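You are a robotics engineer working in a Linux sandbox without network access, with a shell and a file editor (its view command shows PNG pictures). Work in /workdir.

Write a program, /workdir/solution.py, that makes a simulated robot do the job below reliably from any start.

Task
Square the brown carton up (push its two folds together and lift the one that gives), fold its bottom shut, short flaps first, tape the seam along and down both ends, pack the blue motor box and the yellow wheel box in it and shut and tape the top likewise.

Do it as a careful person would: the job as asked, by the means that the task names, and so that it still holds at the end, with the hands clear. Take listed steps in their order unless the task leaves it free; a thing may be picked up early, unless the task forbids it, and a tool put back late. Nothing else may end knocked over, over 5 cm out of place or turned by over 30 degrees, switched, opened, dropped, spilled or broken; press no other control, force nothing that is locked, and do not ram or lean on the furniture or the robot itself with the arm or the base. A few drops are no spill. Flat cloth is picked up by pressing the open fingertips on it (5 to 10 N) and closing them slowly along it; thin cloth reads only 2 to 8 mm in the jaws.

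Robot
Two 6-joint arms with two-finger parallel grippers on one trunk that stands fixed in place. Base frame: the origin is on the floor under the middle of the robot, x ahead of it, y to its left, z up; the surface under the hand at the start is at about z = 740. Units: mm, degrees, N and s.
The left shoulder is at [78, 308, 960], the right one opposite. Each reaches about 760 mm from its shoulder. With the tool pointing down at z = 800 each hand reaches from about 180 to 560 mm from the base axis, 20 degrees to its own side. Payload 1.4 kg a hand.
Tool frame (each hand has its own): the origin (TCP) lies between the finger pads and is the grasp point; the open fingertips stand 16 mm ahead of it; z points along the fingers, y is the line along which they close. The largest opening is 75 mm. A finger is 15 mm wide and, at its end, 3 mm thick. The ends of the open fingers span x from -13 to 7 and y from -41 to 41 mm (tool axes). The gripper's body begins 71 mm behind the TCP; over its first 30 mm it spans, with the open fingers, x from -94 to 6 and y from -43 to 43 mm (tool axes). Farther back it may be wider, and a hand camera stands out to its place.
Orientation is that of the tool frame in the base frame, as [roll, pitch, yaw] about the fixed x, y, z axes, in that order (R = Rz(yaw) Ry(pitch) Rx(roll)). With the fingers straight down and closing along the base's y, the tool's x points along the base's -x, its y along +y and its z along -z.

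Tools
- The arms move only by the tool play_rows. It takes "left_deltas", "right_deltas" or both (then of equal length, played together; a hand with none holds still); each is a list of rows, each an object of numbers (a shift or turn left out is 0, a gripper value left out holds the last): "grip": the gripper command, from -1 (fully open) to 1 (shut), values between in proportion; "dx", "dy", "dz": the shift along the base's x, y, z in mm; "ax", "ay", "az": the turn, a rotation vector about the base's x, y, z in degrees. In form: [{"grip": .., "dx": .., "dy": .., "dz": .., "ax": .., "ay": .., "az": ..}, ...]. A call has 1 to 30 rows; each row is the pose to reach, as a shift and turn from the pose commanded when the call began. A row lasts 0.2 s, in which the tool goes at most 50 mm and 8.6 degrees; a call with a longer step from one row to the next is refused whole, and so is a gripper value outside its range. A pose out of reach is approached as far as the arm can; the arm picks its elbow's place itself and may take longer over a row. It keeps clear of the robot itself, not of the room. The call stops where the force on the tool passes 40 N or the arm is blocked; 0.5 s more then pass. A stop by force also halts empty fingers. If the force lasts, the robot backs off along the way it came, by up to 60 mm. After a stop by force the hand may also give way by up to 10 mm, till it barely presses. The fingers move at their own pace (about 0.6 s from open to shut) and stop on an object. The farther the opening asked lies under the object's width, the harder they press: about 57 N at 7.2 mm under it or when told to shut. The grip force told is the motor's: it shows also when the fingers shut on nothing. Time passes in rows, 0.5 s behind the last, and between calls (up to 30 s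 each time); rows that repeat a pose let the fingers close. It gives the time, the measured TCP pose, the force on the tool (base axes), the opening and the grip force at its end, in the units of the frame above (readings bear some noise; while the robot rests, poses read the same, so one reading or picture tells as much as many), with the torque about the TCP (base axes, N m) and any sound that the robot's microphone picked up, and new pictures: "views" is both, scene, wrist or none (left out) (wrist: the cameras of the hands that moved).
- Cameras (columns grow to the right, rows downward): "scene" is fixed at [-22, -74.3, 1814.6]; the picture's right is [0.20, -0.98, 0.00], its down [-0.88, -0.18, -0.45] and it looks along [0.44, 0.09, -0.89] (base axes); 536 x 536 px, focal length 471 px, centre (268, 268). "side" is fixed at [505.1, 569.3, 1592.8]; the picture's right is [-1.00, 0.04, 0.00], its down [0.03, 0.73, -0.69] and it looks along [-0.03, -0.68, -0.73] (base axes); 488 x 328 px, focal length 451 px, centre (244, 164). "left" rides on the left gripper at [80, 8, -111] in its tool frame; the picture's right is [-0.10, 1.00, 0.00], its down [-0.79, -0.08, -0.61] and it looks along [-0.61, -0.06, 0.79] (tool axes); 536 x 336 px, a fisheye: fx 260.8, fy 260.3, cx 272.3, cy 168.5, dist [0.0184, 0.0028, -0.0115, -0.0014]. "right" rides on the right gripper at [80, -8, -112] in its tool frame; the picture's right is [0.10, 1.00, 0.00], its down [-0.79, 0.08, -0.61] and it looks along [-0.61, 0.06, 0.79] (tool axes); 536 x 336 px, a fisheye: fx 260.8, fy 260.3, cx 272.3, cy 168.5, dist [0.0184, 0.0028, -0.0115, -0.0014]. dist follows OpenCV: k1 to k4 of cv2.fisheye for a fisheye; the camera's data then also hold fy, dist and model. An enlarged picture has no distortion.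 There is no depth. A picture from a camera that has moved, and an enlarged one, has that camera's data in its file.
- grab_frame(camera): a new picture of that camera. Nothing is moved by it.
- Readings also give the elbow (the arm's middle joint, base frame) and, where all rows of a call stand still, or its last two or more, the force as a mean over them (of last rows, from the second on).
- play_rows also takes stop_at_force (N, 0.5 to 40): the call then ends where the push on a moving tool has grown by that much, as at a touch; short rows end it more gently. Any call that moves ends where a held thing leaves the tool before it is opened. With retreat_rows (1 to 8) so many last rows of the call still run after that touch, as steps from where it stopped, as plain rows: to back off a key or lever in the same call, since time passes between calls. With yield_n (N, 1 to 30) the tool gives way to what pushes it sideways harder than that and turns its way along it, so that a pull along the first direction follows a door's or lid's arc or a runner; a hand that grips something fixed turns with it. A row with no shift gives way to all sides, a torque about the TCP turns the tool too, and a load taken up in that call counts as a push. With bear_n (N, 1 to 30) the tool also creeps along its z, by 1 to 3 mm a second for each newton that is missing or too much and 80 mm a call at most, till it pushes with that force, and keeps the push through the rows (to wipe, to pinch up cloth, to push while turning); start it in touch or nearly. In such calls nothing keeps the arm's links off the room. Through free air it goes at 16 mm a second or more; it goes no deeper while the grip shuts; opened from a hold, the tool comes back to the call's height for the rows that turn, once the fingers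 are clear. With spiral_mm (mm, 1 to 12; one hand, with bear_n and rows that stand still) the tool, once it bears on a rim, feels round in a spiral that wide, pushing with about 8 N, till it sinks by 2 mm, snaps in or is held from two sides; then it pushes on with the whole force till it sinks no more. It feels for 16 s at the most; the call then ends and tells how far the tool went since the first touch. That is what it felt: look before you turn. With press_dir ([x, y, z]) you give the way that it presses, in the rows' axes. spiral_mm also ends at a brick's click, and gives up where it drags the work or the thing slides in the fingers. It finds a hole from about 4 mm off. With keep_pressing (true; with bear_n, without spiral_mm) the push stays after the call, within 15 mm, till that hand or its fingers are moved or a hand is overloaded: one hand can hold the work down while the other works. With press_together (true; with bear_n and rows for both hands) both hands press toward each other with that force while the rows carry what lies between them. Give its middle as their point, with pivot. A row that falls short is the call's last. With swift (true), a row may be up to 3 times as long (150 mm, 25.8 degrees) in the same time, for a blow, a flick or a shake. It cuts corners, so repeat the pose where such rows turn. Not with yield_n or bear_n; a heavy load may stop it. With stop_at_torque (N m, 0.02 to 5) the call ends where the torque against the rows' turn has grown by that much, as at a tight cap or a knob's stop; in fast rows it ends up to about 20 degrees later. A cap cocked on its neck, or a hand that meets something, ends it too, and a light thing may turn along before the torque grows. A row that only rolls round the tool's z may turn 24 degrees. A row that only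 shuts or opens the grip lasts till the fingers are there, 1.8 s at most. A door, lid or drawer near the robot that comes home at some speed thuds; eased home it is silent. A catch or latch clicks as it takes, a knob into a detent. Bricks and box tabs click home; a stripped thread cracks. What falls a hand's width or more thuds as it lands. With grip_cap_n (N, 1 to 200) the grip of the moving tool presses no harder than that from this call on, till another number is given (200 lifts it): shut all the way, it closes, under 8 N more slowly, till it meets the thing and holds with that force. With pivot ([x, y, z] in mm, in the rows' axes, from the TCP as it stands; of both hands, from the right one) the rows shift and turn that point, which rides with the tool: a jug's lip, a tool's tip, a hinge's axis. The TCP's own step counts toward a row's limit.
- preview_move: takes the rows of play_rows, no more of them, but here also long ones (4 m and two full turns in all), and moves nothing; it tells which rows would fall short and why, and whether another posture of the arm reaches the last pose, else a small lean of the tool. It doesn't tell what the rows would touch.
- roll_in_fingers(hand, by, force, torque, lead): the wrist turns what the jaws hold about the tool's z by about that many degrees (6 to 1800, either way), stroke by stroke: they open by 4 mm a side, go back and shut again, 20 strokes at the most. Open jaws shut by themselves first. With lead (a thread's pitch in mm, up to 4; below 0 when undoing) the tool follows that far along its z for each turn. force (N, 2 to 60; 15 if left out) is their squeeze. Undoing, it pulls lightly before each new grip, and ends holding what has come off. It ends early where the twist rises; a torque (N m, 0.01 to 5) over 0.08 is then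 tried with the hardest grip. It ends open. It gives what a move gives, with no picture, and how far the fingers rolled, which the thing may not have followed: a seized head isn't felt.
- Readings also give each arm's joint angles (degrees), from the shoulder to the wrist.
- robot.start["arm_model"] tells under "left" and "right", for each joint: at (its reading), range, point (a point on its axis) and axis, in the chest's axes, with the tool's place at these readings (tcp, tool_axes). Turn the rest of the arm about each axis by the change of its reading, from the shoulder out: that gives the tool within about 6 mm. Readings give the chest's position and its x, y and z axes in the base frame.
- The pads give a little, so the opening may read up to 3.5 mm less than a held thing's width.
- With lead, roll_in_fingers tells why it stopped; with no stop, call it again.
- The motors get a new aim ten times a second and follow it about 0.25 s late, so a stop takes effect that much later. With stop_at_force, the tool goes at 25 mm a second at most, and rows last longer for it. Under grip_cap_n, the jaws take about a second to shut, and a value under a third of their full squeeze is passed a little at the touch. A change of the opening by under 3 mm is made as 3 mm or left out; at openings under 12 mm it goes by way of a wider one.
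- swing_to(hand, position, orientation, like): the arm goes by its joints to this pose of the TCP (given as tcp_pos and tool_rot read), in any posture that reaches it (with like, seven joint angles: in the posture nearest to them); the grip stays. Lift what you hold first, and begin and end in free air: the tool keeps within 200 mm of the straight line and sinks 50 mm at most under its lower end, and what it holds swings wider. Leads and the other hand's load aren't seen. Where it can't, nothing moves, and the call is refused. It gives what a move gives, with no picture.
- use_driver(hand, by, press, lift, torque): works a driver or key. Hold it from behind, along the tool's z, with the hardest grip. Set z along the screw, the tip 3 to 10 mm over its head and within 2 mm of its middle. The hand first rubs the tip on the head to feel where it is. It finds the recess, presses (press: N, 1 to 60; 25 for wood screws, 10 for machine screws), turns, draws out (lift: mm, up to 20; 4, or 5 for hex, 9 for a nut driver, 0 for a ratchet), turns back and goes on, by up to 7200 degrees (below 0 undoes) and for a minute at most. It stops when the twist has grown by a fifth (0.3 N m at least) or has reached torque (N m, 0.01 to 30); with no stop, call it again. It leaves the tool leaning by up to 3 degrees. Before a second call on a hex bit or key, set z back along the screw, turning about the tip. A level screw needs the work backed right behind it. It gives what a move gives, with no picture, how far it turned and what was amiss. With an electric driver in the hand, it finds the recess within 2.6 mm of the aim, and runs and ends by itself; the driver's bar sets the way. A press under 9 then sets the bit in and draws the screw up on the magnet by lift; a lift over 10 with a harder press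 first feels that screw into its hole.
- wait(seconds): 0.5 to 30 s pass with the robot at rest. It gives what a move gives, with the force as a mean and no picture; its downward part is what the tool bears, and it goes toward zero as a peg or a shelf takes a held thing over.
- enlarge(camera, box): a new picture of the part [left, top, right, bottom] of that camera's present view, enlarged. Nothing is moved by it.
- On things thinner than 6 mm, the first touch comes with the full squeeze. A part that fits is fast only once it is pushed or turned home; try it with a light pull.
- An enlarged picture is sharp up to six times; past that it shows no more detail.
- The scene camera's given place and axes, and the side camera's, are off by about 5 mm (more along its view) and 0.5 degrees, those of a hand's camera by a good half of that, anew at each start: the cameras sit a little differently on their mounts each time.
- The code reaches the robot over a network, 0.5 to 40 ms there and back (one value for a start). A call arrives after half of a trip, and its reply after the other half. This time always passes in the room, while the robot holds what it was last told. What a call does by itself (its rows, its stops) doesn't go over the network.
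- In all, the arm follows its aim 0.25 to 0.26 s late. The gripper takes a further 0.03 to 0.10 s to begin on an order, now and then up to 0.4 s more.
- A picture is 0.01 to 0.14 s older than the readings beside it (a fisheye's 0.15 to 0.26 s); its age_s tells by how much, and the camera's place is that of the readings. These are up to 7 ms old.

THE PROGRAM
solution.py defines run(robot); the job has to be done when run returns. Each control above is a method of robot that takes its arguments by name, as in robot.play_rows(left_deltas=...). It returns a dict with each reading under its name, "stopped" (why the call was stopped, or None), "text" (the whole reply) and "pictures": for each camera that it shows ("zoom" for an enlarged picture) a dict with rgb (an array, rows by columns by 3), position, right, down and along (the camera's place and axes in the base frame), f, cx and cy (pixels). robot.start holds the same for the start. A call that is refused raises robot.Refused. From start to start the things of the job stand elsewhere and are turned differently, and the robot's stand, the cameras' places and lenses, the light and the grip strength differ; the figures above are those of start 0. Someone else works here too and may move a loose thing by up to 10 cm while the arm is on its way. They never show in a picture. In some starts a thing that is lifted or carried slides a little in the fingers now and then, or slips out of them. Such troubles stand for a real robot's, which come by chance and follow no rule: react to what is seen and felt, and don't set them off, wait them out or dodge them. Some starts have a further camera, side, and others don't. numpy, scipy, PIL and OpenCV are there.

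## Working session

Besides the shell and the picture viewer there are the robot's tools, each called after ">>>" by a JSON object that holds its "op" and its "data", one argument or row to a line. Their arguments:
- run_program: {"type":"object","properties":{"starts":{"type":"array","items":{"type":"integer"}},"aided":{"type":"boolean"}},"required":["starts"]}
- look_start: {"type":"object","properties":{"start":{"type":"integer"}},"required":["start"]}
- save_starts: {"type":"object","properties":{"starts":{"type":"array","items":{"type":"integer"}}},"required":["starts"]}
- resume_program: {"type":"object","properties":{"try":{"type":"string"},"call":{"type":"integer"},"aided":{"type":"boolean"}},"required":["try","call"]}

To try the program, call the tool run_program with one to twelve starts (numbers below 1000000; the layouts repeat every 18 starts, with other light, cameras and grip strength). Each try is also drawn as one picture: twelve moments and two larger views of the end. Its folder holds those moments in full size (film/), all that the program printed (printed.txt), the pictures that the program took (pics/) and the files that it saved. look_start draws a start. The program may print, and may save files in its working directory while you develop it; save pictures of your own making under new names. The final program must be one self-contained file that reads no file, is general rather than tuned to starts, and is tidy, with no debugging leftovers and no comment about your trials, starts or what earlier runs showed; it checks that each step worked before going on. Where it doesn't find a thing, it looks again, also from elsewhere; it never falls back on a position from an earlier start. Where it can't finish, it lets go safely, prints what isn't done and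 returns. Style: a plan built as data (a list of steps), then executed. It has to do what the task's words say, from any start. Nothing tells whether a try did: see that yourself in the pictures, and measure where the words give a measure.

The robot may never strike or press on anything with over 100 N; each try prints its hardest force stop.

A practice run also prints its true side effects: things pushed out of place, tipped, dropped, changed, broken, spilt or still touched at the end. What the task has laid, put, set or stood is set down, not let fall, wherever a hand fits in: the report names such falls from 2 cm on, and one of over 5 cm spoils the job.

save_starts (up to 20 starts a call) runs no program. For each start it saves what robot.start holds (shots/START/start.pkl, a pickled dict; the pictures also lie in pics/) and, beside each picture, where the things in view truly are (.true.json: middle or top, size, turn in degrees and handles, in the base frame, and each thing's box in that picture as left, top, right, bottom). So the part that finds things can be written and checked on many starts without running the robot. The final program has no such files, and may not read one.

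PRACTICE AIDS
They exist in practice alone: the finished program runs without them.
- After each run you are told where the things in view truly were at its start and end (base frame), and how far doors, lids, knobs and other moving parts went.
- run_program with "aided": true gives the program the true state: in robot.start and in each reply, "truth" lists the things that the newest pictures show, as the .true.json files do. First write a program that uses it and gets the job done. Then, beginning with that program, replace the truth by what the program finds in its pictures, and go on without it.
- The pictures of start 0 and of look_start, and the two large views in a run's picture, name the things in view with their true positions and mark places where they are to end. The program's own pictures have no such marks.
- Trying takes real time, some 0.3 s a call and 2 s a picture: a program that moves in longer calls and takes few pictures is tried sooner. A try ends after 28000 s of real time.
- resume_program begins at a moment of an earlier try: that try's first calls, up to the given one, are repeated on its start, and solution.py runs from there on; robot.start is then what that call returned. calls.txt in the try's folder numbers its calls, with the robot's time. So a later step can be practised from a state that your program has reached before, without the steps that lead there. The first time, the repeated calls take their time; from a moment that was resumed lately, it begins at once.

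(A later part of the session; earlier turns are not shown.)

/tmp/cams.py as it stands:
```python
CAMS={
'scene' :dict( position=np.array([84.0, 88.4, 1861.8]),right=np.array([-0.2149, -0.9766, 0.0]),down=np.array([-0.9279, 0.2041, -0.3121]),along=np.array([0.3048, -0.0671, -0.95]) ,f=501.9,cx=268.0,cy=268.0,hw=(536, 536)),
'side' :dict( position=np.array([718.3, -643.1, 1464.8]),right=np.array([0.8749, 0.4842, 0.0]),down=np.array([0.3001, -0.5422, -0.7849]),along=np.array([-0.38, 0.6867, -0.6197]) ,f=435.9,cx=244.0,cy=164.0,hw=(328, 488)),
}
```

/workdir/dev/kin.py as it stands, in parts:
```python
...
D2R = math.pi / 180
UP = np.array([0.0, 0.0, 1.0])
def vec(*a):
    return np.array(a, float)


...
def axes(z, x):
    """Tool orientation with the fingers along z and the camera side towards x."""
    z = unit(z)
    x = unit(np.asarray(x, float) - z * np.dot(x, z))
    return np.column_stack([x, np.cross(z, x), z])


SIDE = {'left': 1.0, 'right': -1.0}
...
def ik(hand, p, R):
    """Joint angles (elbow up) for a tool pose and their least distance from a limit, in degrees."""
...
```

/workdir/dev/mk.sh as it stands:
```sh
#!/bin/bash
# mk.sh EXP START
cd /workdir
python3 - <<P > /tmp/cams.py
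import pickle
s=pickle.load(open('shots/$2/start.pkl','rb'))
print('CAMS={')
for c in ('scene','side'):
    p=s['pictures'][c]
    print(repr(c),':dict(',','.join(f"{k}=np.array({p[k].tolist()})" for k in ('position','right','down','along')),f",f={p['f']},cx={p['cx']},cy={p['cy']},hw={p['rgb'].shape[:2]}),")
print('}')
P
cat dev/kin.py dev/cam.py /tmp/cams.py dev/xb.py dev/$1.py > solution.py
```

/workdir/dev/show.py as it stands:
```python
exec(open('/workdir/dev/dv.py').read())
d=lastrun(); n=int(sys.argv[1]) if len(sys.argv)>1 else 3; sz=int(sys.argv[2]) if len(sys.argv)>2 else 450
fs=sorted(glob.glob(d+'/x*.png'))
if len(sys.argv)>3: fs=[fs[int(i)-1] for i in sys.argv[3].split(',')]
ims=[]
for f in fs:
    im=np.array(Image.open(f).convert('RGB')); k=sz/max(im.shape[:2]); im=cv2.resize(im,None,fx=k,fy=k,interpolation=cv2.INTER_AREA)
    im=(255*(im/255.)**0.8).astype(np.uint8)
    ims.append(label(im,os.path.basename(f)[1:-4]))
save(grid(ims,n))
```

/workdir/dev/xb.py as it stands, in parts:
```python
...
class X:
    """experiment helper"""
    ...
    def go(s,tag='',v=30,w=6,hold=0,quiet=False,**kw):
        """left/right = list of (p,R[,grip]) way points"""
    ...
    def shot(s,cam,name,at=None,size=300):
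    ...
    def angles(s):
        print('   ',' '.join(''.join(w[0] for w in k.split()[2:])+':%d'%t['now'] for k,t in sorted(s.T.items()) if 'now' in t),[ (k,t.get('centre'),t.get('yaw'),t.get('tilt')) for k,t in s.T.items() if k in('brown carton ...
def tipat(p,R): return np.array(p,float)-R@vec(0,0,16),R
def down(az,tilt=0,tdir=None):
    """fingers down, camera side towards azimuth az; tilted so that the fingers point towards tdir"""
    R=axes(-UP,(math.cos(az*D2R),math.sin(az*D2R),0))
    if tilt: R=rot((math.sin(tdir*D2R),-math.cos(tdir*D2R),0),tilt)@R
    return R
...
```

>>> {"op": "resume_program", "data": {
  "try": "012_start9",
  "call": 25,
  "aided": true
}}

```text
start 9: the program ran to its end; ended at 56 s after 25 calls; force stops 0; side effects: none; picture: runs/014_start9/film.png
truly, at the start (base frame, mm): blue motor box middle [545.0, 365.0, 764.0], turned -132.0 degrees; brown carton inside top [385.0, 85.0, 828.0], turned -90.0 degrees; yellow wheel box middle [311.0, 380.0, 760.0], turned 75.0 degrees; red tape gun middle [454.0, -346.0, 769.0], turned 10.0 degrees; brown carton right bottom flap middle [340.0, -120.0, 745.0], turned to -0.0 degrees (shut 90.0, open 0.0); brown carton right wall middle [430.0, -120.0, 745.0], turned to 2.0 degrees (shut 90.0, open 0.0); brown carton back bottom flap middle [336.0, -85.0, 752.0], turned to 0.0 degrees (shut 90.0, open 0.0); brown carton back wall middle [430.0, -85.0, 752.0], turned to 178.0 degrees (shut 90.0, open 0.0); brown carton right top flap middle [520.0, -120.0, 745.0], turned to -0.0 degrees (shut 90.0, open 0.0); brown carton back top flap middle [524.0, -85.0, 752.0], turned to 0.0 degrees (shut 90.0, open 0.0)
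truly, at the end (base frame, mm): brown carton middle [398.0, 112.0, 742.0], turned -91.0 degrees; blue motor box middle [545.0, 365.0, 764.0], turned -132.0 degrees; yellow wheel box middle [311.0, 380.0, 760.0], turned 75.0 degrees; brown carton left wall middle [401.0, 208.0, 825.0], turned to 72.3 degrees (shut 90.0, open 0.0); brown carton right wall middle [395.0, -36.0, 824.0], turned to 72.3 degrees (shut 90.0, open 0.0); brown carton left bottom flap middle [311.0, 210.0, 825.0], turned to -0.0 degrees (shut 90.0, open 0.0); brown carton left top flap middle [491.0, 205.0, 825.0], turned to 1.1 degrees (shut 90.0, open 0.0); brown carton right top flap middle [485.0, -38.0, 824.0], turned to -0.0 degrees (shut 90.0, open 0.0); brown carton right bottom flap middle [305.0, -33.0, 824.0], turned to -0.0 degrees (shut 90.0, open 0.0); brown carton back wall middle [397.0, 60.0, 907.0], turned to 107.7 degrees (shut 90.0, open 0.0); brown carton back top flap middle [491.0, 58.0, 907.0], turned to 0.0 degrees (shut 90.0, open 0.0); brown carton back bottom flap middle [303.0, 63.0, 907.0], turned to 0.0 degrees (shut 90.0, open 0.0); brown carton front bottom flap middle [305.0, 114.0, 742.0], turned to 0.1 degrees (shut 90.0, open 0.0); brown carton front top flap middle [492.0, 110.0, 742.0], turned to 0.1 degrees (shut 90.0, open 0.0); red tape gun middle [454.0, -346.0, 769.0], turned 10.0 degrees; leaflet middle [729.0, 0.0, 873.0], turned -90.0 degrees
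truly, parts that move: brown carton right bottom flap turns from 90 (shut) to 0 (open) degrees: -0 at the start, -0 to -0 on the way, -0 at the end; brown carton right wall turns from 90 (shut) to 0 (open) degrees: 2 at the start, 2 to 93.2 on the way, 72.3 at the end; brown carton back bottom flap turns from 90 (shut) to 0 (open) degrees: 0 at the start, 0 to 0 on the way, 0 at the end; brown carton back wall turns from 90 (shut) to 0 (open) degrees: 178 at the start, 86.8 to 178 on the way, 107.7 at the end; brown carton right top flap turns from 90 (shut) to 0 (open) degrees: -0 at the start, -0 to -0 on the way, -0 at the end; brown carton back top flap turns from 90 (shut) to 0 (open) degrees: 0 at the start, 0 to 0 on the way, 0 at the end; brown carton left wall turns from 90 (shut) to 0 (open) degrees: 93.2 at the start, 59.8 to 93.2 on the way, 72.3 at the end; brown carton left bottom flap turns from 90 (shut) to 0 (open) degrees: -0 at the start, -0 to -0 on the way, -0 at the end
.8 -5. ] r[-0.1  0.  -0. ] F[ 2.8  1.8 -1.2] w0.0 |r p[433.  -77.8 861.5] e[  4.4 -19.3   2.5] r[-2.5  0.7  0.9] F[-0.4  0.2 -2.2] w75.0 right hand out of reach, approached as far as the arm can: row 2 (row 2: joint 4 at its end (1 is at the shoulder); short by 11.0 mm and 2.0 degrees) stops so far: 2, the hardest at 47 N
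    bbf:0 btf:0 bw:89 fbf:0 ftf:0 lbf:0 ltf:1 lw:90 rbf:0 rtf:0 rw:90 [('brown carton', [429.0, 69.0, 742.0], -91.0, 0)]
  IK! d right (np.float64(-4.883600839745867), 2) [ 12.   50.9 132.  -92.9  37.   90. ]
d |l p[424.3 206.  878.1] e[ 0.1  4.1 -9. ] r[ 0.5 -0.5  0.2] F[ 0.5  2.1 -1.5] w0.0 |r p[433.3 -71.  867.1] e[  4.7 -12.5 -11.9] r[-2.3  1.   0.6] F[ 0.7 -1.1  2.6] w75.0 right hand out of reach, approached as far as the arm can: row 2 (row 2: joint 4 at its end (1 is at the shoulder); short by 9.0 mm and 1.0 degrees) stops so far: 2, the hardest at 47 N
    bbf:0 btf:0 bw:90 fbf:0 ftf:0 lbf:0 ltf:1 lw:89 rbf:0 rtf:0 rw:89 [('brown carton', [429.0, 68.0, 742.0], -91.0, 0)]
  IK! d right (np.float64(-2.3761001363444336), 4) [ 13.2  38.6 141.8 -90.4  38.2  90. ]
d |l p[400.4 204.9 924.9] e[ 6.2  3.  -4.2] r[ 1.9 -0.7  0.6] F[ 5.3  7.1 -1.2] w0.0 |r p[401.2 -60.7 925.3] e[ 2.6 -2.2  4.3] r[-0.5  0.6 -0.8] F[ 1.8 -4.7 -2.5] w75.0 stops so far: 2, the hardest at 47 N
e |l p[399.3 203.7 926.6] e[ 5.1  1.8 -2.5] r[ 1.2 -0.3  0.4] F[ 0.1  3.5 -0.6] w0.0 |r p[400.5 -61.4 921.5] e[ 1.8 -2.9  0.2] r[-0.6 -0.9 -0.8] F[ 0.7 -2.8 -2.7] w75.0 stops so far: 2, the hardest at 47 N
    bbf:0 btf:0 bw:105 fbf:0 ftf:0 lbf:0 ltf:1 lw:74 rbf:0 rtf:0 rw:74 [('brown carton', [410.0, 90.0, 762.0], -85.0, 10)]
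e |l p[398.4 203.2 927.1] e[ 4.2  1.3 -2. ] r[ 1.  -0.2  0.3] F[ 0.4  2.5 -1.1] w0.0 |r p[396.1 -59.8 921.4] e[-2.9 -1.3 -0. ] r[-0.6 -0.4 -0.1] F[-3.5 -1.5  1.6] w75.0 stops so far: 2, the hardest at 47 N
    bbf:0 btf:0 bw:109 fbf:0 ftf:0 lbf:0 ltf:1 lw:70 rbf:0 rtf:0 rw:70 [('brown carton', [402.0, 97.0, 764.0], -89.0, 11)]
f |l p[396.  200.1 887.4] e[ 1.8 -1.8  2.3] r[-0.5  0.2  0. ] F[1.  2.6 2. ] w0.0 |r p[398.6 -58.9 878.5] e[-0.4 -0.4  1.1] r[-0.4  0.2 -0.2] F[ 0.3 -1.1  1.8] w75.0 stops so far: 2, the hardest at 47 N
g |l p[396.5 248.8 885.5] e[ 2.3 -2.1  0.4] r[-0.1  0.5  0. ] F[-2.  -2.3  1.5] w0.0 |r p[ 398.1 -107.1  879.2] e[-0.9  0.4  1.8] r[-0.1  0.  -0.1] F[-1.   1.5  1.4] w75.0 stops so far: 2, the hardest at 47 N
    bbf:0 btf:0 bw:107 fbf:0 ftf:0 lbf:0 ltf:1 lw:72 rbf:0 rtf:0 rw:72 [('brown carton', [398.0, 112.0, 742.0], -91.0, 0)]
```

```bash
cd /workdir; cat runs/014_start9/printed.txt | cut -c1-260 | head -12; python3 dev/show.py 4 330 1,3,9,11,2,4,10,12
```

```text
  IK! a right (np.float64(-4.539306085406892), 17) [  3.9  48.1 134.5 -92.5  28.9  90. ]
a |l p[424.2 251.7 897.8] e[0.  0.8 0.7] r[ 0.3  0.  -0.1] F[-3.2 -2.7  1.9] w0.0 |r p[ 427.4 -107.8  890.9] e[-1.2 -0.3  1.9] r[-1.6  0.1  0.6] F[-2.  -0.9  2.5] w75.0 stops so far: 2, the hardest at 47 N
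  IK! b right (np.float64(-12.992638749871972), 2) [   6.4   62.7  128.2 -101.    31.4   90. ]
b |l p[425.2 239.9 857.9] e[ 1.   4.  20.8] r[-0.1 -0.2 -0.2] F[-0.5  0.6  2.2] w0.0 |r p[ 428.3 -102.3  872.2] e[-0.3 -9.8 43.2] r[-2.2  0.6  0.8] F[-1.8  0.1  1.5] w75.0 right hand out of reach, approached as far as the arm can: row 2 (row 2: joint 4 at its 
  IK! c right (np.float64(-11.786153455424483), 10) [ 12.   62.8 127.  -99.8  37.   90. ]
c |l p[424.1 230.3 850.9] e[-0.1 28.4 13.8] r[-0.3 -0.1 -0.2] F[-3.  -0.4  1.1] w0.0 |r p[429.3 -93.8 864.6] e[  0.7 -35.3  35.6] r[-2.6  0.8  0.9] F[-1.3 -0.6  1.5] w75.0 right hand out of reach, approached as far as the arm can: row 3 (row 3: joint 4 at its 
    bbf:0 btf:0 bw:88 fbf:0 ftf:0 lbf:0 ltf:1 lw:91 rbf:0 rtf:0 rw:91 [('brown carton', [429.0, 69.0, 742.0], -91.0, 0)]
  IK! d right (np.float64(-9.9789355543504), 4) [ 12.   59.3 128.7 -98.   37.   90. ]
d |l p[423.  219.2 850.5] e[-1.2 17.3 -1.6] r[ 0.1 -0.   0.1] F[ 2.1  2.3 -0.2] w0.0 |r p[431.3 -86.8 861.4] e[  2.7 -28.3  17.4] r[-2.6  0.8  0.9] F[-1.5 -0.3  2.4] w75.0 right hand out of reach, approached as far as the arm can: row 2 (row 2: joint 4 at its 
    bbf:0 btf:0 bw:88 fbf:0 ftf:0 lbf:0 ltf:1 lw:91 rbf:0 rtf:0 rw:91 [('brown carton', [429.0, 69.0, 742.0], -91.0, 0)]
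  IK! d right (np.float64(-7.944740325240659), 2) [ 12.   55.7 130.3 -95.9  37.   90. ]
d |l p[423.2 208.7 862.1] e[-1.   6.8 -5. ] r[-0.1  0.  -0. ] F[ 2.8  1.8 -1.2] w0.0 |r p[433.  -77.8 861.5] e[  4.4 -19.3   2.5] r[-2.5  0.7  0.9] F[-0.4  0.2 -2.2] w75.0 right hand out of reach, approached as far as the arm can: row 2 (row 2: joint 4 at its 
```

View /workdir/v/a.png

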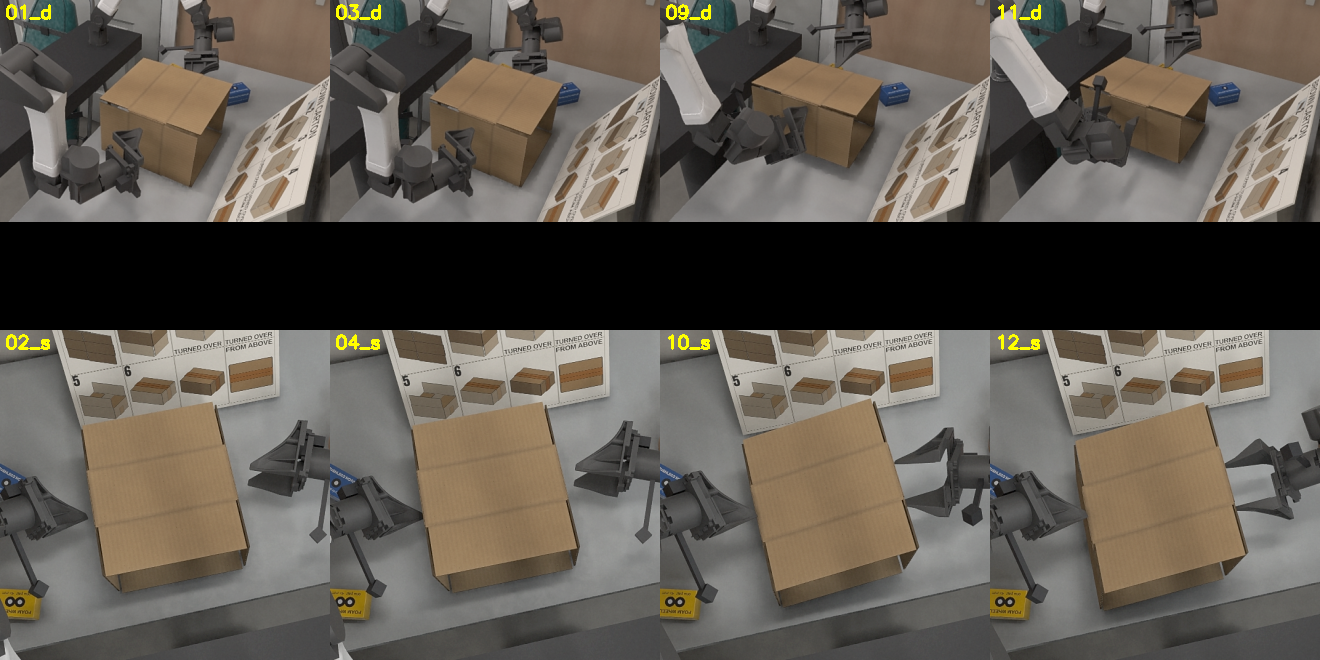

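```bash
cd /workdir; cat > /tmp/t.py <<'E'
exec(open('/workdir/dev/dv.py').read())
a=vec(0,1,0); n=vec(1,0,0)
def chuck(h,C,phi,cone,gap=0,flip=1):
    s=-SIDE[h]
    d=n*math.sin(phi*D2R)-UP*math.cos(phi*D2R); z=s*a*math.cos(cone*D2R)+d*math.sin(cone*D2R); R=axes(z,-d*flip)
    return C-s*a*(124+gap)-R@vec(7*flip,0,16),R
for h in SIDE:
  for flip in (1,-1):
    for cone in (30,45,60):
      for z in (829,920):
        print(h,flip,cone,z,[int(ik(h,*chuck(h,vec(429,40,z),p,cone,0,flip))[1]) for p in range(-90,91,15)])
E
python3 /tmp/t.py
```

```text
left 1 30 829 [-43, -31, -17, -2, 13, 29, 28, 26, 24, 22, 21, 10, -16]
left 1 30 920 [-49, -38, -26, -13, 0, 15, 28, 26, 24, 22, 21, 20, 0]
left 1 45 829 [-64, -54, -28, -8, 10, 29, 34, 34, 34, 33, 27, -2, -27]
left 1 45 920 [-73, -55, -38, -21, -4, 13, 31, 34, 34, 33, 30, 20, -9]
left 1 60 829 [-64, -55, -45, -17, 4, 26, 27, 27, 27, 27, 20, -12, -39]
left 1 60 920 [-74, -64, -55, -33, -10, 9, 27, 27, 27, 27, 22, 15, -19]
left -1 30 829 [-64, -54, -44, -15, 6, 26, 27, 27, 27, 27, 21, -10, -36]
left -1 30 920 [-74, -64, -54, -30, -9, 10, 27, 27, 27, 27, 23, 16, -17]
left -1 45 829 [-65, -55, -44, -25, 3, 26, 35, 35, 35, 23, 15, -19, -45]
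left -1 45 920 [-74, -64, -54, -43, -13, 8, 29, 35, 35, 31, 18, 10, -24]
left -1 60 829 [-66, -55, -45, -34, -2, 22, 41, 42, 37, 22, 13, -21, -48]
left -1 60 920 [-74, -64, -54, -43, -22, 4, 26, 42, 42, 32, 18, 8, -27]
right 1 30 829 [-43, -25, -6, 12, 19, 18, 17, 18, 19, 21, 20, 0, -16]
right 1 30 920 [-49, -33, -17, 0, 18, 18, 17, 18, 19, 21, 23, 18, -1]
right 1 45 829 [-64, -51, -22, 0, 18, 17, 16, 17, 17, 19, 17, -6, -27]
right 1 45 920 [-73, -54, -33, -13, 6, 17, 16, 17, 17, 19, 21, 15, -9]
right 1 60 829 [-65, -53, -42, -14, 10, 15, 13, 13, 14, 15, 18, -11, -35]
right 1 60 920 [-74, -63, -52, -31, -5, 15, 13, 13, 14, 15, 19, 15, -15]
right -1 30 829 [-64, -49, -35, 1, 24, 26, 30, 33, 36, 28, 9, -14, -33]
right -1 30 920 [-74, -59, -45, -13, 10, 26, 30, 33, 36, 33, 24, 11, -14]
right -1 45 829 [-65, -52, -38, -20, 13, 37, 45, 50, 38, 27, 14, -15, -37]
right -1 45 920 [-74, -61, -48, -35, -4, 19, 41, 50, 47, 34, 23, 13, -17]
right -1 60 829 [-71, -59, -41, -29, 0, 26, 49, 54, 43, 30, 22, -9, -35]
right -1 60 920 [-74, -62, -50, -38, -27, 8, 31, 52, 53, 38, 26, 17, -16]
```

```bash
cd /workdir; cat > dev/e6.py <<'E'
def run(robot):
    x=X(robot)
    def look(at=(430,70,850),size=600):
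        x.shot('side','d',at=at,size=size); T=dict(x.T); x.shot('scene','s',at=at,size=size); x.T={**T,**x.T}; x.angles()
    C=vec(429,74,829); a=vec(0,1,0); n=vec(1,0,0)
    def chuck(h,C,phi,gap,cone=35):
        s=-SIDE[h]
        d=n*math.sin(phi*D2R)-UP*math.cos(phi*D2R); z=s*a*math.cos(cone*D2R)+d*math.sin(cone*D2R); R=axes(z,-d)
        return C-s*a*(124+gap)-R@vec(7,0,16),R,-1
    def both(*ws): return {h:[chuck(h,*w) for w in ws] for h in SIDE}
    x.go('a',right=[((400,-130,960),down(180,20,90),-1),chuck('right',C+(0,0,60),60,40)],left=[((400,330,930),down(180),-1),chuck('left',C+(0,0,60),60,40)])
    x.go('b',**both((C,60,25)))
    x.go('c',**both((C,60,-14)),v=6); look()
    for h in (15,30,50):
        H=C+(0,0,h)
        x.go('d',**both((H,60,-14)),v=10); look()
    H=C+(-30,0,85)
    x.go('d',**both((H,60,-14)),v=15)
    x.go('e',**both(*[(H,p,-14) for p in (45,30,15)]),v=15); look()
    x.go('e',**both(*[(H,p,-14) for p in (0,-10,-20)]),v=15); look()
    G=vec(H[0],H[1],877)
    x.go('f',**both((G,-28,-14)),v=8)
    x.go('g',**both((G,-28,30)),v=8); look()
E
dev/mk.sh e6 9
```

```text
(no output)
```

>>> {"op": "resume_program", "data": {
  "try": "012_start9",
  "call": 25,
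  "aided": true
}}

```text
start 9: the program ran to its end; ended at 56 s after 25 calls; force stops 0; side effects: carton right bottom is still touched; picture: runs/015_start9/film.png
truly, at the start (base frame, mm): blue motor box middle [545.0, 365.0, 764.0], turned -132.0 degrees; brown carton inside top [385.0, 85.0, 828.0], turned -90.0 degrees; yellow wheel box middle [311.0, 380.0, 760.0], turned 75.0 degrees; red tape gun middle [454.0, -346.0, 769.0], turned 10.0 degrees; brown carton right bottom flap middle [340.0, -120.0, 745.0], turned to -0.0 degrees (shut 90.0, open 0.0); brown carton right wall middle [430.0, -120.0, 745.0], turned to 2.0 degrees (shut 90.0, open 0.0); brown carton back bottom flap middle [336.0, -85.0, 752.0], turned to 0.0 degrees (shut 90.0, open 0.0); brown carton back wall middle [430.0, -85.0, 752.0], turned to 178.0 degrees (shut 90.0, open 0.0); brown carton right top flap middle [520.0, -120.0, 745.0], turned to -0.0 degrees (shut 90.0, open 0.0); brown carton back top flap middle [524.0, -85.0, 752.0], turned to 0.0 degrees (shut 90.0, open 0.0)
truly, at the end (base frame, mm): brown carton middle [400.0, 39.0, 742.0], turned -83.0 degrees; blue motor box middle [545.0, 365.0, 764.0], turned -132.0 degrees; yellow wheel box middle [311.0, 380.0, 760.0], turned 75.0 degrees; brown carton right wall middle [414.0, -78.0, 829.0], turned to 93.2 degrees (shut 90.0, open 0.0); brown carton left wall middle [385.0, 164.0, 828.0], turned to 93.2 degrees (shut 90.0, open 0.0); brown carton right bottom flap middle [325.0, -88.0, 828.0], turned to 0.0 degrees (shut 90.0, open 0.0); brown carton left top flap middle [475.0, 174.0, 828.0], turned to 1.1 degrees (shut 90.0, open 0.0); brown carton right top flap middle [503.0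, -67.0, 828.0], turned to -0.0 degrees (shut 90.0, open 0.0); brown carton left bottom flap middle [296.0, 153.0, 828.0], turned to 1.1 degrees (shut 90.0, open 0.0); brown carton back wall middle [399.0, 48.0, 915.0], turned to 86.8 degrees (shut 90.0, open 0.0); brown carton back bottom flap middle [306.0, 37.0, 915.0], turned to 0.0 degrees (shut 90.0, open 0.0); brown carton back top flap middle [492.0, 59.0, 915.0], turned to 0.0 degrees (shut 90.0, open 0.0); brown carton front bottom flap middle [307.0, 28.0, 742.0], turned to 0.1 degrees (shut 90.0, open 0.0); brown carton front top flap middle [494.0, 50.0, 742.0], turned to 0.7 degrees (shut 90.0, open 0.0); red tape gun middle [454.0, -346.0, 769.0], turned 10.0 degrees; leaflet middle [729.0, 0.0, 873.0], turned -90.0 degrees
truly, parts that move: brown carton right bottom flap turns from 90 (shut) to 0 (open) degrees: -0 at the start, -0 to -0 on the way, 0 at the end; brown carton right wall turns from 90 (shut) to 0 (open) degrees: 2 at the start, 2 to 118.4 on the way, 93.2 at the end; brown carton back bottom flap turns from 90 (shut) to 0 (open) degrees: 0 at the start, 0 to 0 on the way, 0 at the end; brown carton back wall turns from 90 (shut) to 0 (open) degrees: 178 at the start, 61.6 to 178 on the way, 86.8 at the end; brown carton right top flap turns from 90 (shut) to 0 (open) degrees: -0 at the start, -0 to -0 on the way, -0 at the end; brown carton back top flap turns from 90 (shut) to 0 (open) degrees: 0 at the start, 0 to 0 on the way, 0 at the end; brown carton left wall turns from 90 (shut) to 0 (open) degrees: 93.2 at the start, 89.4 to 118.4 on the way, 93.2 at the end; brown carton left bottom flap turns from 90 (shut) to 0 (open) degrees: -0 at the start, -0 to 1.4 on the way, 1.1 at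 the end
 bw:90 fbf:0 ftf:0 lbf:0 ltf:1 lw:89 rbf:0 rtf:0 rw:89 [('brown carton', [440.0, 75.0, 742.0], -92.0, 0)]
d |l p[438.3 211.9 837.9] e[12.3 10.8 -7.8] r[ 3.6 -1.2  4.2] F[ 0.2 11.3 -2.2] w75.0 |r p[433.  -60.5 839.2] e[ 7.  -7.4 -6.5] r[-1.1  0.1 -2.6] F[ 0.8 -9.3 -3.9] w75.0 stops so far: 2, the hardest at 47 N
    bbf:0 btf:0 bw:90 fbf:0 ftf:0 lbf:0 ltf:1 lw:89 rbf:0 rtf:0 rw:89 [('brown carton', [442.0, 74.0, 742.0], -92.0, 0)]
d |l p[437.2 212.1 853.4] e[11.2 11.  -7.3] r[ 3.5 -1.   4.1] F[ 2.9 11.5 -4.6] w75.0 |r p[435.1 -60.5 853.2] e[ 9.1 -7.4 -7.5] r[-1.2  0.1 -2.8] F[ 2.1 -9.7 -5.8] w75.0 stops so far: 2, the hardest at 47 N
    bbf:0 btf:0 bw:90 fbf:0 ftf:0 lbf:0 ltf:1 lw:89 rbf:0 rtf:0 rw:89 [('brown carton', [442.0, 74.0, 742.0], -92.0, 0)]
d |l p[435.6 211.6 874.2] e[ 9.6 10.5 -6.5] r[ 3.5 -1.   3.9] F[ 0.8  9.4 -3.5] w75.0 |r p[434.4 -61.  872.6] e[ 8.4 -7.9 -8.1] r[-1.4  0.  -3.3] F[ 1.8 -9.7 -3.4] w75.0 stops so far: 2, the hardest at 47 N
    bbf:0 btf:0 bw:90 fbf:0 ftf:0 lbf:0 ltf:1 lw:89 rbf:0 rtf:0 rw:89 [('brown carton', [442.0, 74.0, 742.0], -92.0, 0)]
d |l p[410.2 210.3 908.2] e[14.2  9.2 -7.5] r[ 4.5 -2.5  3.8] F[ 3.3  9.8 -3.3] w75.0 |r p[402.  -61.3 908.1] e[ 6.  -8.2 -7.6] r[-1.7 -0.1 -3. ] F[  2.  -10.   -2.6] w75.0 stops so far: 2, the hardest at 47 N
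e |l p[403.9 210.3 910.1] e[ 5.8  9.2 -7.2] r[ 3.8 -3.9 -0.4] F[-1.4 14.1  5.4] w75.0 |r p[400.8 -61.8 905.1] e[  2.7  -8.7 -12.2] r[-3.3 -1.  -1.9] F[ -4.8 -12.1   0.7] w75.0 stops so far: 2, the hardest at 47 N
    bbf:0 btf:0 bw:88 fbf:0 ftf:0 lbf:1 ltf:1 lw:92 rbf:0 rtf:0 rw:92 [('brown carton', [415.0, 68.0, 742.0], -92.0, 0)]
e |l p[397.6 206.  910.1] e[-2.6  4.9 -7.1] r[ 2.1 -0.2 -0.8] F[-4.7  1.2 -0.8] w75.0 |r p[400.4 -55.  914.8] e[ 0.2 -1.9 -2.4] r[-0.9 -0.1 -0.6] F[-4.5 -2.2  1. ] w75.0 stops so far: 2, the hardest at 47 N
    bbf:0 btf:0 bw:68 fbf:0 ftf:0 lbf:1 ltf:1 lw:111 rbf:0 rtf:0 rw:111 [('brown carton', [404.0, 44.0, 762.0], -86.0, 10)]
f |l p[398.1 204.  876.1] e[-2.5  2.9 -3.9] r[ 0.9 -0.8 -0.7] F[-2.5  2.7 -0.2] w75.0 |r p[400.6 -52.3 882.3] e[-0.   0.8  2.3] r[ 0.4 -0.1 -0.5] F[-5.1 -1.4  2.1] w75.0 stops so far: 2, the hardest at 47 N
g |l p[401.9 245.2 879.5] e[ 1.3  0.1 -0.5] r[-0.  -0.1 -0. ] F[-3.3 -2.2  1.1] w75.0 |r p[399.9 -97.1 880.5] e[-0.7  0.   0.5] r[ 0.2 -0.3 -0.3] F[-0.7  0.2  0. ] w75.0 stops so far: 2, the hardest at 47 N
    bbf:0 btf:0 bw:86 fbf:0 ftf:0 lbf:1 ltf:1 lw:93 rbf:0 rtf:0 rw:93 [('brown carton', [400.0, 39.0, 742.0], -83.0, 0)]
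```

```bash
cd /workdir; cat $(ls -d runs/* | tail -1)/printed.txt | cut -c1-200 | head -10; python3 dev/show.py 4 330 1,7,9,13,2,8,10,14
```

```text
a |l p[427.2 255.9 889.7] e[ 1.2  0.8 -1. ] r[ 0.4 -0.1  0.3] F[0.2 1.5 1.8] w75.0 |r p[ 425.3 -106.7  891.7] e[-0.7  0.4  1. ] r[ 0.2 -0.4  0.2] F[ 0.1 -1.1  2.2] w75.0 stops so far: 2, the hardest a
b |l p[426.7 239.4 830.6] e[ 0.7 -0.7 -0.1] r[ 0.2 -0.2  0.1] F[-1.   0.7  2.7] w75.0 |r p[424.5 -91.3 832. ] e[-1.5  0.8  1.3] r[ 0.3 -0.3  0.3] F[-1.9 -0.6  3.6] w75.0 stops so far: 2, the hardest a
c |l p[438.7 212.3 823.7] e[12.7 11.2 -7. ] r[ 3.7 -1.5  4.2] F[-1.9 13.4  2.4] w75.0 |r p[429.9 -59.4 830.8] e[ 3.9 -6.3  0.1] r[-0.1 -0.6 -1.7] F[ -3.5 -14.9   4.5] w74.7 stops so far: 2, the hardes
    bbf:0 btf:0 bw:90 fbf:0 ftf:0 lbf:0 ltf:1 lw:89 rbf:0 rtf:0 rw:89 [('brown carton', [440.0, 75.0, 742.0], -92.0, 0)]
d |l p[438.3 211.9 837.9] e[12.3 10.8 -7.8] r[ 3.6 -1.2  4.2] F[ 0.2 11.3 -2.2] w75.0 |r p[433.  -60.5 839.2] e[ 7.  -7.4 -6.5] r[-1.1  0.1 -2.6] F[ 0.8 -9.3 -3.9] w75.0 stops so far: 2, the hardest a
    bbf:0 btf:0 bw:90 fbf:0 ftf:0 lbf:0 ltf:1 lw:89 rbf:0 rtf:0 rw:89 [('brown carton', [442.0, 74.0, 742.0], -92.0, 0)]
d |l p[437.2 212.1 853.4] e[11.2 11.  -7.3] r[ 3.5 -1.   4.1] F[ 2.9 11.5 -4.6] w75.0 |r p[435.1 -60.5 853.2] e[ 9.1 -7.4 -7.5] r[-1.2  0.1 -2.8] F[ 2.1 -9.7 -5.8] w75.0 stops so far: 2, the hardest a
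    bbf:0 btf:0 bw:90 fbf:0 ftf:0 lbf:0 ltf:1 lw:89 rbf:0 rtf:0 rw:89 [('brown carton', [442.0, 74.0, 742.0], -92.0, 0)]
d |l p[435.6 211.6 874.2] e[ 9.6 10.5 -6.5] r[ 3.5 -1.   3.9] F[ 0.8  9.4 -3.5] w75.0 |r p[434.4 -61.  872.6] e[ 8.4 -7.9 -8.1] r[-1.4  0.  -3.3] F[ 1.8 -9.7 -3.4] w75.0 stops so far: 2, the hardest a
    bbf:0 btf:0 bw:90 fbf:0 ftf:0 lbf:0 ltf:1 lw:89 rbf:0 rtf:0 rw:89 [('brown carton', [442.0, 74.0, 742.0], -92.0, 0)]
```

View /workdir/v/a.png

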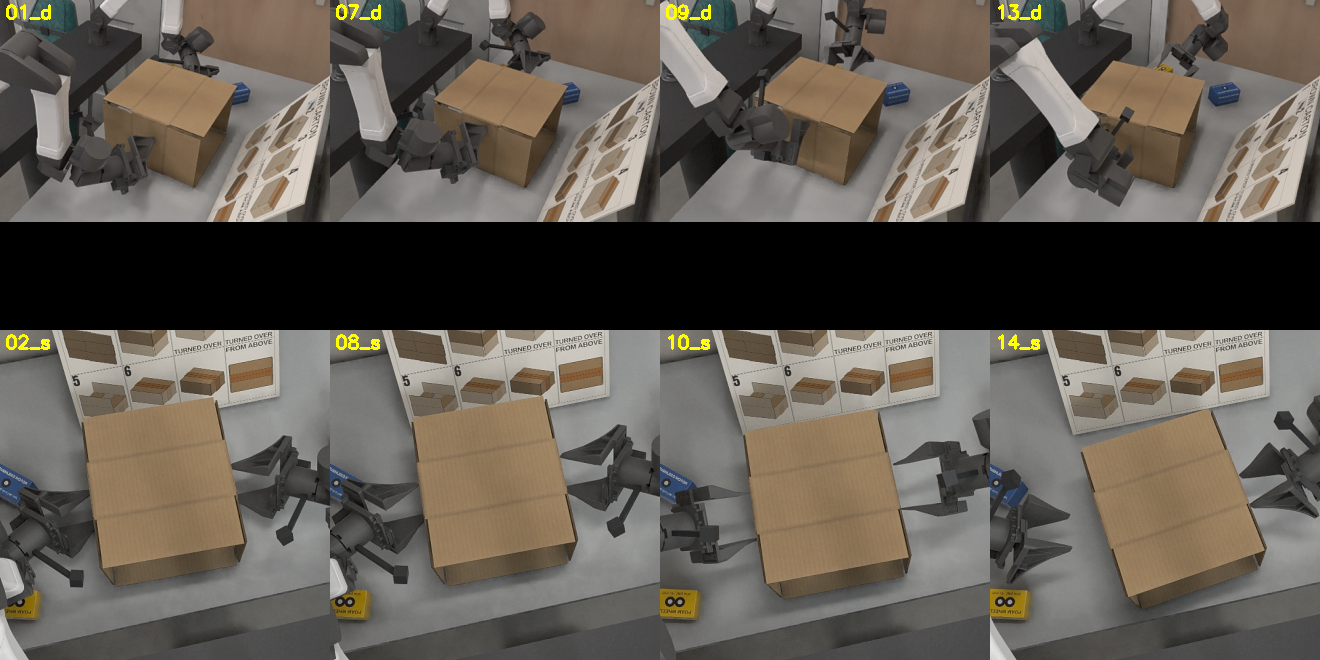

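```bash
cd /workdir; cat > /tmp/t.py <<'E'
exec(open('/workdir/dev/dv.py').read())
src=open('/workdir/dev/xb.py').read(); exec(src[src.index('def tipat'):])
for h,y in (('left',196),('right',-48)):
  for x,z in ((315,893),(330,950),(360,1000),(400,1010),(480,1000)):
        print(h,x,z,[int(ik(h,vec(x,y,z),down(180,p,0))[1]) for p in range(-40,91,10)])
E
python3 /tmp/t.py
cat > dev/e7.py <<'E'
def run(robot):
    x=X(robot)
    def look(at=(430,70,850),size=600):
        x.shot('side','d',at=at,size=size); T=dict(x.T); x.shot('scene','s',at=at,size=size); x.T={**T,**x.T}; x.angles()
    Y={'left':196,'right':-48}
    def both(*ws): return {h:[((w[0],Y[h],w[1]),down(180,w[2],0),w[3]) for w in ws] for h in SIDE}
    x.go('a',right=[((400,-130,1000),down(180,30,0),0.2)],left=[((400,330,1000),down(180,30,0),0.2)],quiet=True)
    x.go('a',**both((270,960,55,0.2)))
    x.go('b',**both((315,893,55,0.2)),v=10); look()
    x.go('c',**both((315,893,55,1)),hold=2); look()
    x.go('up',**both((315,923,55,1)),v=5,hold=3)
    x.go('up',**both((315,973,55,1)),v=5,hold=3); look()
    x.go('dn',**both((315,963,55,1)),v=5,hold=3)
    x.go('dn',**both((315,893,55,1)),v=5,hold=3)
    x.go('o',**both((315,893,55,0.2)),hold=2)
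    x.go('up',**both((270,960,55,0.2)),v=10)
    x.go('up',**both((315,943,55,0.2)),v=10)
    x.go('up',**both((315,973,55,1)),v=5,hold=3); look()
    x.go('dn',**both((315,963,55,1)),v=5,hold=3)
E
dev/mk.sh e7 9
```

```text
left 315 893 [-7, 2, 11, 21, 31, 41, 46, 37, 28, 19, 10, 1, -6, -52]
left 330 950 [-21, -11, -1, 8, 17, 27, 37, 47, 41, 32, 22, 13, 3, -4]
left 360 1000 [-49, -31, -18, -6, 4, 15, 26, 37, 49, 46, 36, 25, 15, 6]
left 400 1010 [-49, -43, -37, -18, -2, 10, 23, 36, 49, 53, 42, 32, 22, 13]
left 480 1000 [-67, -57, -44, -28, -19, 0, 19, 36, 52, 66, 54, 43, 33, 26]
right 315 893 [-19, -6, 4, 15, 25, 34, 43, 53, 52, 45, 38, 29, 21, -7]
right 330 950 [-40, -25, -10, 0, 11, 21, 31, 40, 50, 48, 39, 31, 24, 12]
right 360 1000 [-44, -38, -33, -27, -5, 7, 19, 30, 41, 51, 43, 35, 29, 25]
right 400 1010 [-52, -43, -33, -27, -21, -1, 13, 27, 40, 54, 47, 40, 35, 32]
right 480 1000 [-92, -81, -69, -54, -38, -20, -4, 19, 40, 58, 54, 48, 45, 32]
```

>>> {"op": "resume_program", "data": {
  "try": "012_start9",
  "call": 25,
  "aided": true
}}

```text
start 9: the program ran to its end; ended at 64 s after 21 calls; force stops 0; side effects: none; picture: runs/016_start9/film.png
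truly, at the start (base frame, mm): blue motor box middle [545.0, 365.0, 764.0], turned -132.0 degrees; brown carton inside top [385.0, 85.0, 828.0], turned -90.0 degrees; yellow wheel box middle [311.0, 380.0, 760.0], turned 75.0 degrees; red tape gun middle [454.0, -346.0, 769.0], turned 10.0 degrees; brown carton right bottom flap middle [340.0, -120.0, 745.0], turned to -0.0 degrees (shut 90.0, open 0.0); brown carton right wall middle [430.0, -120.0, 745.0], turned to 2.0 degrees (shut 90.0, open 0.0); brown carton back bottom flap middle [336.0, -85.0, 752.0], turned to 0.0 degrees (shut 90.0, open 0.0); brown carton back wall middle [430.0, -85.0, 752.0], turned to 178.0 degrees (shut 90.0, open 0.0); brown carton right top flap middle [520.0, -120.0, 745.0], turned to -0.0 degrees (shut 90.0, open 0.0); brown carton back top flap middle [524.0, -85.0, 752.0], turned to 0.0 degrees (shut 90.0, open 0.0)
truly, at the end (base frame, mm): brown carton middle [435.0, 78.0, 742.0], turned -90.0 degrees; blue motor box middle [545.0, 365.0, 764.0], turned -132.0 degrees; brown carton inside top [391.0, 78.0, 828.0], turned -90.0 degrees; yellow wheel box middle [311.0, 380.0, 760.0], turned 75.0 degrees; brown carton back bottom flap middle [343.0, 84.0, 905.0], turned to 14.1 degrees (shut 90.0, open 0.0); brown carton right bottom flap middle [345.0, -40.0, 828.0], turned to 0.6 degrees (shut 90.0, open 0.0); brown carton left bottom flap middle [346.0, 203.0, 829.0], turned to 0.6 degrees (shut 90.0, open 0.0); brown carton back wall middle [435.0, 84.0, 915.0], turned to 88.2 degrees (shut 90.0, open 0.0); brown carton right wall middle [435.0, -41.0, 829.0], turned to 91.8 degrees (shut 90.0, open 0.0); brown carton left wall middle [436.0, 203.0, 829.0], turned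 to 91.8 degrees (shut 90.0, open 0.0); brown carton back top flap middle [529.0, 83.0, 915.0], turned to 0.0 degrees (shut 90.0, open 0.0); brown carton right top flap middle [525.0, -41.0, 829.0], turned to -0.0 degrees (shut 90.0, open 0.0); brown carton front bottom flap middle [342.0, 79.0, 743.0], turned to 1.2 degrees (shut 90.0, open 0.0); brown carton left top flap middle [526.0, 202.0, 829.0], turned to 1.1 degrees (shut 90.0, open 0.0); brown carton front top flap middle [529.0, 78.0, 743.0], turned to 1.2 degrees (shut 90.0, open 0.0); red tape gun middle [454.0, -346.0, 769.0], turned 10.0 degrees
truly, parts that move: brown carton right bottom flap turns from 90 (shut) to 0 (open) degrees: -0 at the start, -0 to 1.3 on the way, 0.6 at the end; brown carton right wall turns from 90 (shut) to 0 (open) degrees: 2 at the start, 2 to 93.4 on the way, 91.8 at the end; brown carton back bottom flap turns from 90 (shut) to 0 (open) degrees: 0 at the start, 0 to 28.6 on the way, 14.1 at the end; brown carton back wall turns from 90 (shut) to 0 (open) degrees: 178 at the start, 86.6 to 178 on the way, 88.2 at the end; brown carton right top flap turns from 90 (shut) to 0 (open) degrees: -0 at the start, -0 to -0 on the way, -0 at the end; brown carton back top flap turns from 90 (shut) to 0 (open) degrees: 0 at the start, 0 to 0 on the way, 0 at the end; brown carton left wall turns from 90 (shut) to 0 (open) degrees: 93.2 at the start, 88.9 to 93.4 on the way, 91.8 at the end; brown carton left bottom flap turns from 90 (shut) to 0 (open) degrees: -0 at the start, -0.6 to 0.8 on the way, 0.6 at the end
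 lbf:0 ltf:1 lw:93 rbf:0 rtf:0 rw:93 [('brown carton', [434.0, 69.0, 742.0], -91.0, 0)]
c |l p[315.2 196.8 893. ] e[0.2 0.8 0. ] r[ 0.8  0.1 -0.2] F[-1.9  0.9  0.2] w2.4 |r p[319.6 -45.9 901. ] e[4.6 2.1 8. ] r[ 0.7 -2.5 -0.6] F[-0.7 -1.1  6.7] w2.7 stops so far: 2, the hardest at 47 N
    bbf:27 btf:0 bw:90 fbf:1 ftf:0 lbf:0 ltf:1 lw:89 rbf:1 rtf:0 rw:89 [('brown carton', [436.0, 76.0, 742.0], -90.0, 1)]
up |l p[309.9 196.4 915.9] e[-5.1  0.4 -7.1] r[ 1.1  2.1 -1.2] F[ 1.4 -0.7 -3.4] w2.4 |r p[317.4 -48.1 923.5] e[ 2.4 -0.1  0.5] r[ 0.3 -0.7 -0.2] F[ 0.7  1.4 -2.1] w2.7 stops so far: 2, the hardest at 47 N
up |l p[309.3 197.  966.4] e[-5.7  1.  -6.6] r[ 1.1  2.2 -1. ] F[ 0.3  0.5 -2.5] w2.4 |r p[315.2 -47.7 972.7] e[ 0.2  0.3 -0.3] r[ 0.2 -0.5 -0.2] F[ 1.2 -1.1 -1.1] w2.7 stops so far: 2, the hardest at 47 N
    bbf:28 btf:0 bw:90 fbf:1 ftf:0 lbf:0 ltf:1 lw:89 rbf:1 rtf:0 rw:89 [('brown carton', [425.0, 76.0, 809.0], -90.0, 2)]
dn |l p[309.5 197.2 957.2] e[-5.5  1.2 -5.8] r[ 1.2  2.1 -1.1] F[-0.8 -2.4  0.8] w2.4 |r p[315.2 -48.2 964.5] e[ 0.2 -0.2  1.5] r[ 0.3 -0.5 -0.2] F[0.4 1.3 0.9] w2.7 stops so far: 2, the hardest at 47 N
dn |l p[314.5 199.  893.4] e[-0.5  3.   0.4] r[ 1.   0.4 -0.8] F[-1.3 -1.   1.5] w2.4 |r p[319.9 -46.2 901.4] e[4.9 1.8 8.4] r[ 0.5 -2.1 -0.3] F[-2.1  0.4  8.8] w2.7 stops so far: 2, the hardest at 47 N
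o |l p[314.3 198.4 892.9] e[-0.7  2.4 -0.1] r[ 0.5  0.4 -0.1] F[0.2 1.8 2.4] w29.4 |r p[319.9 -45.6 900. ] e[4.9 2.4 7. ] r[ 1.  -1.9 -0.4] F[-1.   0.7  5.6] w29.7 stops so far: 2, the hardest at 47 N
up |l p[269.1 194.9 958.7] e[-0.9 -1.1 -1.3] r[-0.   0.2  0. ] F[ 0.8  1.6 -1.5] w29.4 |r p[269.6 -46.8 959.1] e[-0.4  1.2 -0.9] r[-0.2  0.2  0.5] F[ 1.1  0.5 -2.6] w29.7 stops so far: 2, the hardest at 47 N
up |l p[316.2 196.6 942.1] e[ 1.2  0.6 -0.9] r[-0.   0.1  0.4] F[-1.5 -0.1  1.2] w29.4 |r p[314.1 -49.7 943.5] e[-0.9 -1.7  0.5] r[ 0.  -0.1  0.1] F[-0.3  2.8  1.7] w29.7 stops so far: 2, the hardest at 47 N
up |l p[316.7 195.9 972.4] e[ 1.7 -0.1 -0.6] r[-0.1  0.1 -0.1] F[ 0.2 -0.5 -1.5] w0.0 |r p[314.4 -47.4 972.6] e[-0.6  0.6 -0.4] r[-0.1 -0.   0.2] F[ 0.6 -0.1 -1. ] w0.0 stops so far: 2, the hardest at 47 N
    bbf:14 btf:0 bw:88 fbf:1 ftf:1 lbf:0 ltf:1 lw:91 rbf:0 rtf:0 rw:91 [('brown carton', [435.0, 78.0, 742.0], -90.0, 0)]
dn |l p[315.3 196.5 962.2] e[ 0.3  0.5 -0.8] r[ 0.1  0.3 -0.1] F[ 2.4 -1.   1.2] w0.0 |r p[313.8 -47.5 963.6] e[-1.2  0.5  0.6] r[-0.1 -0.   0.2] F[ 0.2 -0.1  0.5] w0.0 stops so far: 2, the hardest at 47 N
```

```bash
cd /workdir; cat $(ls -d runs/* | tail -1)/printed.txt | cut -c1-200 | head -10; python3 dev/show.py 4 330 1,3,5,7,2,4,6,8
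```

```text
a |l p[272.5 197.  960.2] e[2.5 1.  0.2] r[-0.6 -0.3 -0.2] F[ 1.6 -0.8  1.4] w30.0 |r p[268.5 -48.4 960.8] e[-1.5 -0.4  0.8] r[0.1 0.2 0.6] F[ 0.3  0.2 -1.4] w29.7 stops so far: 2, the hardest at 47 N
b |l p[315.1 196.2 893.9] e[0.1 0.2 0.9] r[-0.4 -0.2  0.2] F[-2.  -1.8  2.7] w30.0 |r p[318.8 -41.5 901.9] e[3.8 6.5 8.9] r[ 2.6 -2.2 -0.4] F[-3.   0.5  6.1] w30.0 stops so far: 2, the hardest at 47 N
    bbf:26 btf:0 bw:86 fbf:1 ftf:0 lbf:0 ltf:1 lw:93 rbf:0 rtf:0 rw:93 [('brown carton', [434.0, 69.0, 742.0], -91.0, 0)]
c |l p[315.2 196.8 893. ] e[0.2 0.8 0. ] r[ 0.8  0.1 -0.2] F[-1.9  0.9  0.2] w2.4 |r p[319.6 -45.9 901. ] e[4.6 2.1 8. ] r[ 0.7 -2.5 -0.6] F[-0.7 -1.1  6.7] w2.7 stops so far: 2, the hardest at 47 N
    bbf:27 btf:0 bw:90 fbf:1 ftf:0 lbf:0 ltf:1 lw:89 rbf:1 rtf:0 rw:89 [('brown carton', [436.0, 76.0, 742.0], -90.0, 1)]
up |l p[309.9 196.4 915.9] e[-5.1  0.4 -7.1] r[ 1.1  2.1 -1.2] F[ 1.4 -0.7 -3.4] w2.4 |r p[317.4 -48.1 923.5] e[ 2.4 -0.1  0.5] r[ 0.3 -0.7 -0.2] F[ 0.7  1.4 -2.1] w2.7 stops so far: 2, the hardest at
up |l p[309.3 197.  966.4] e[-5.7  1.  -6.6] r[ 1.1  2.2 -1. ] F[ 0.3  0.5 -2.5] w2.4 |r p[315.2 -47.7 972.7] e[ 0.2  0.3 -0.3] r[ 0.2 -0.5 -0.2] F[ 1.2 -1.1 -1.1] w2.7 stops so far: 2, the hardest at
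    bbf:28 btf:0 bw:90 fbf:1 ftf:0 lbf:0 ltf:1 lw:89 rbf:1 rtf:0 rw:89 [('brown carton', [425.0, 76.0, 809.0], -90.0, 2)]
dn |l p[309.5 197.2 957.2] e[-5.5  1.2 -5.8] r[ 1.2  2.1 -1.1] F[-0.8 -2.4  0.8] w2.4 |r p[315.2 -48.2 964.5] e[ 0.2 -0.2  1.5] r[ 0.3 -0.5 -0.2] F[0.4 1.3 0.9] w2.7 stops so far: 2, the hardest at 47
dn |l p[314.5 199.  893.4] e[-0.5  3.   0.4] r[ 1.   0.4 -0.8] F[-1.3 -1.   1.5] w2.4 |r p[319.9 -46.2 901.4] e[4.9 1.8 8.4] r[ 0.5 -2.1 -0.3] F[-2.1  0.4  8.8] w2.7 stops so far: 2, the hardest at 47
```

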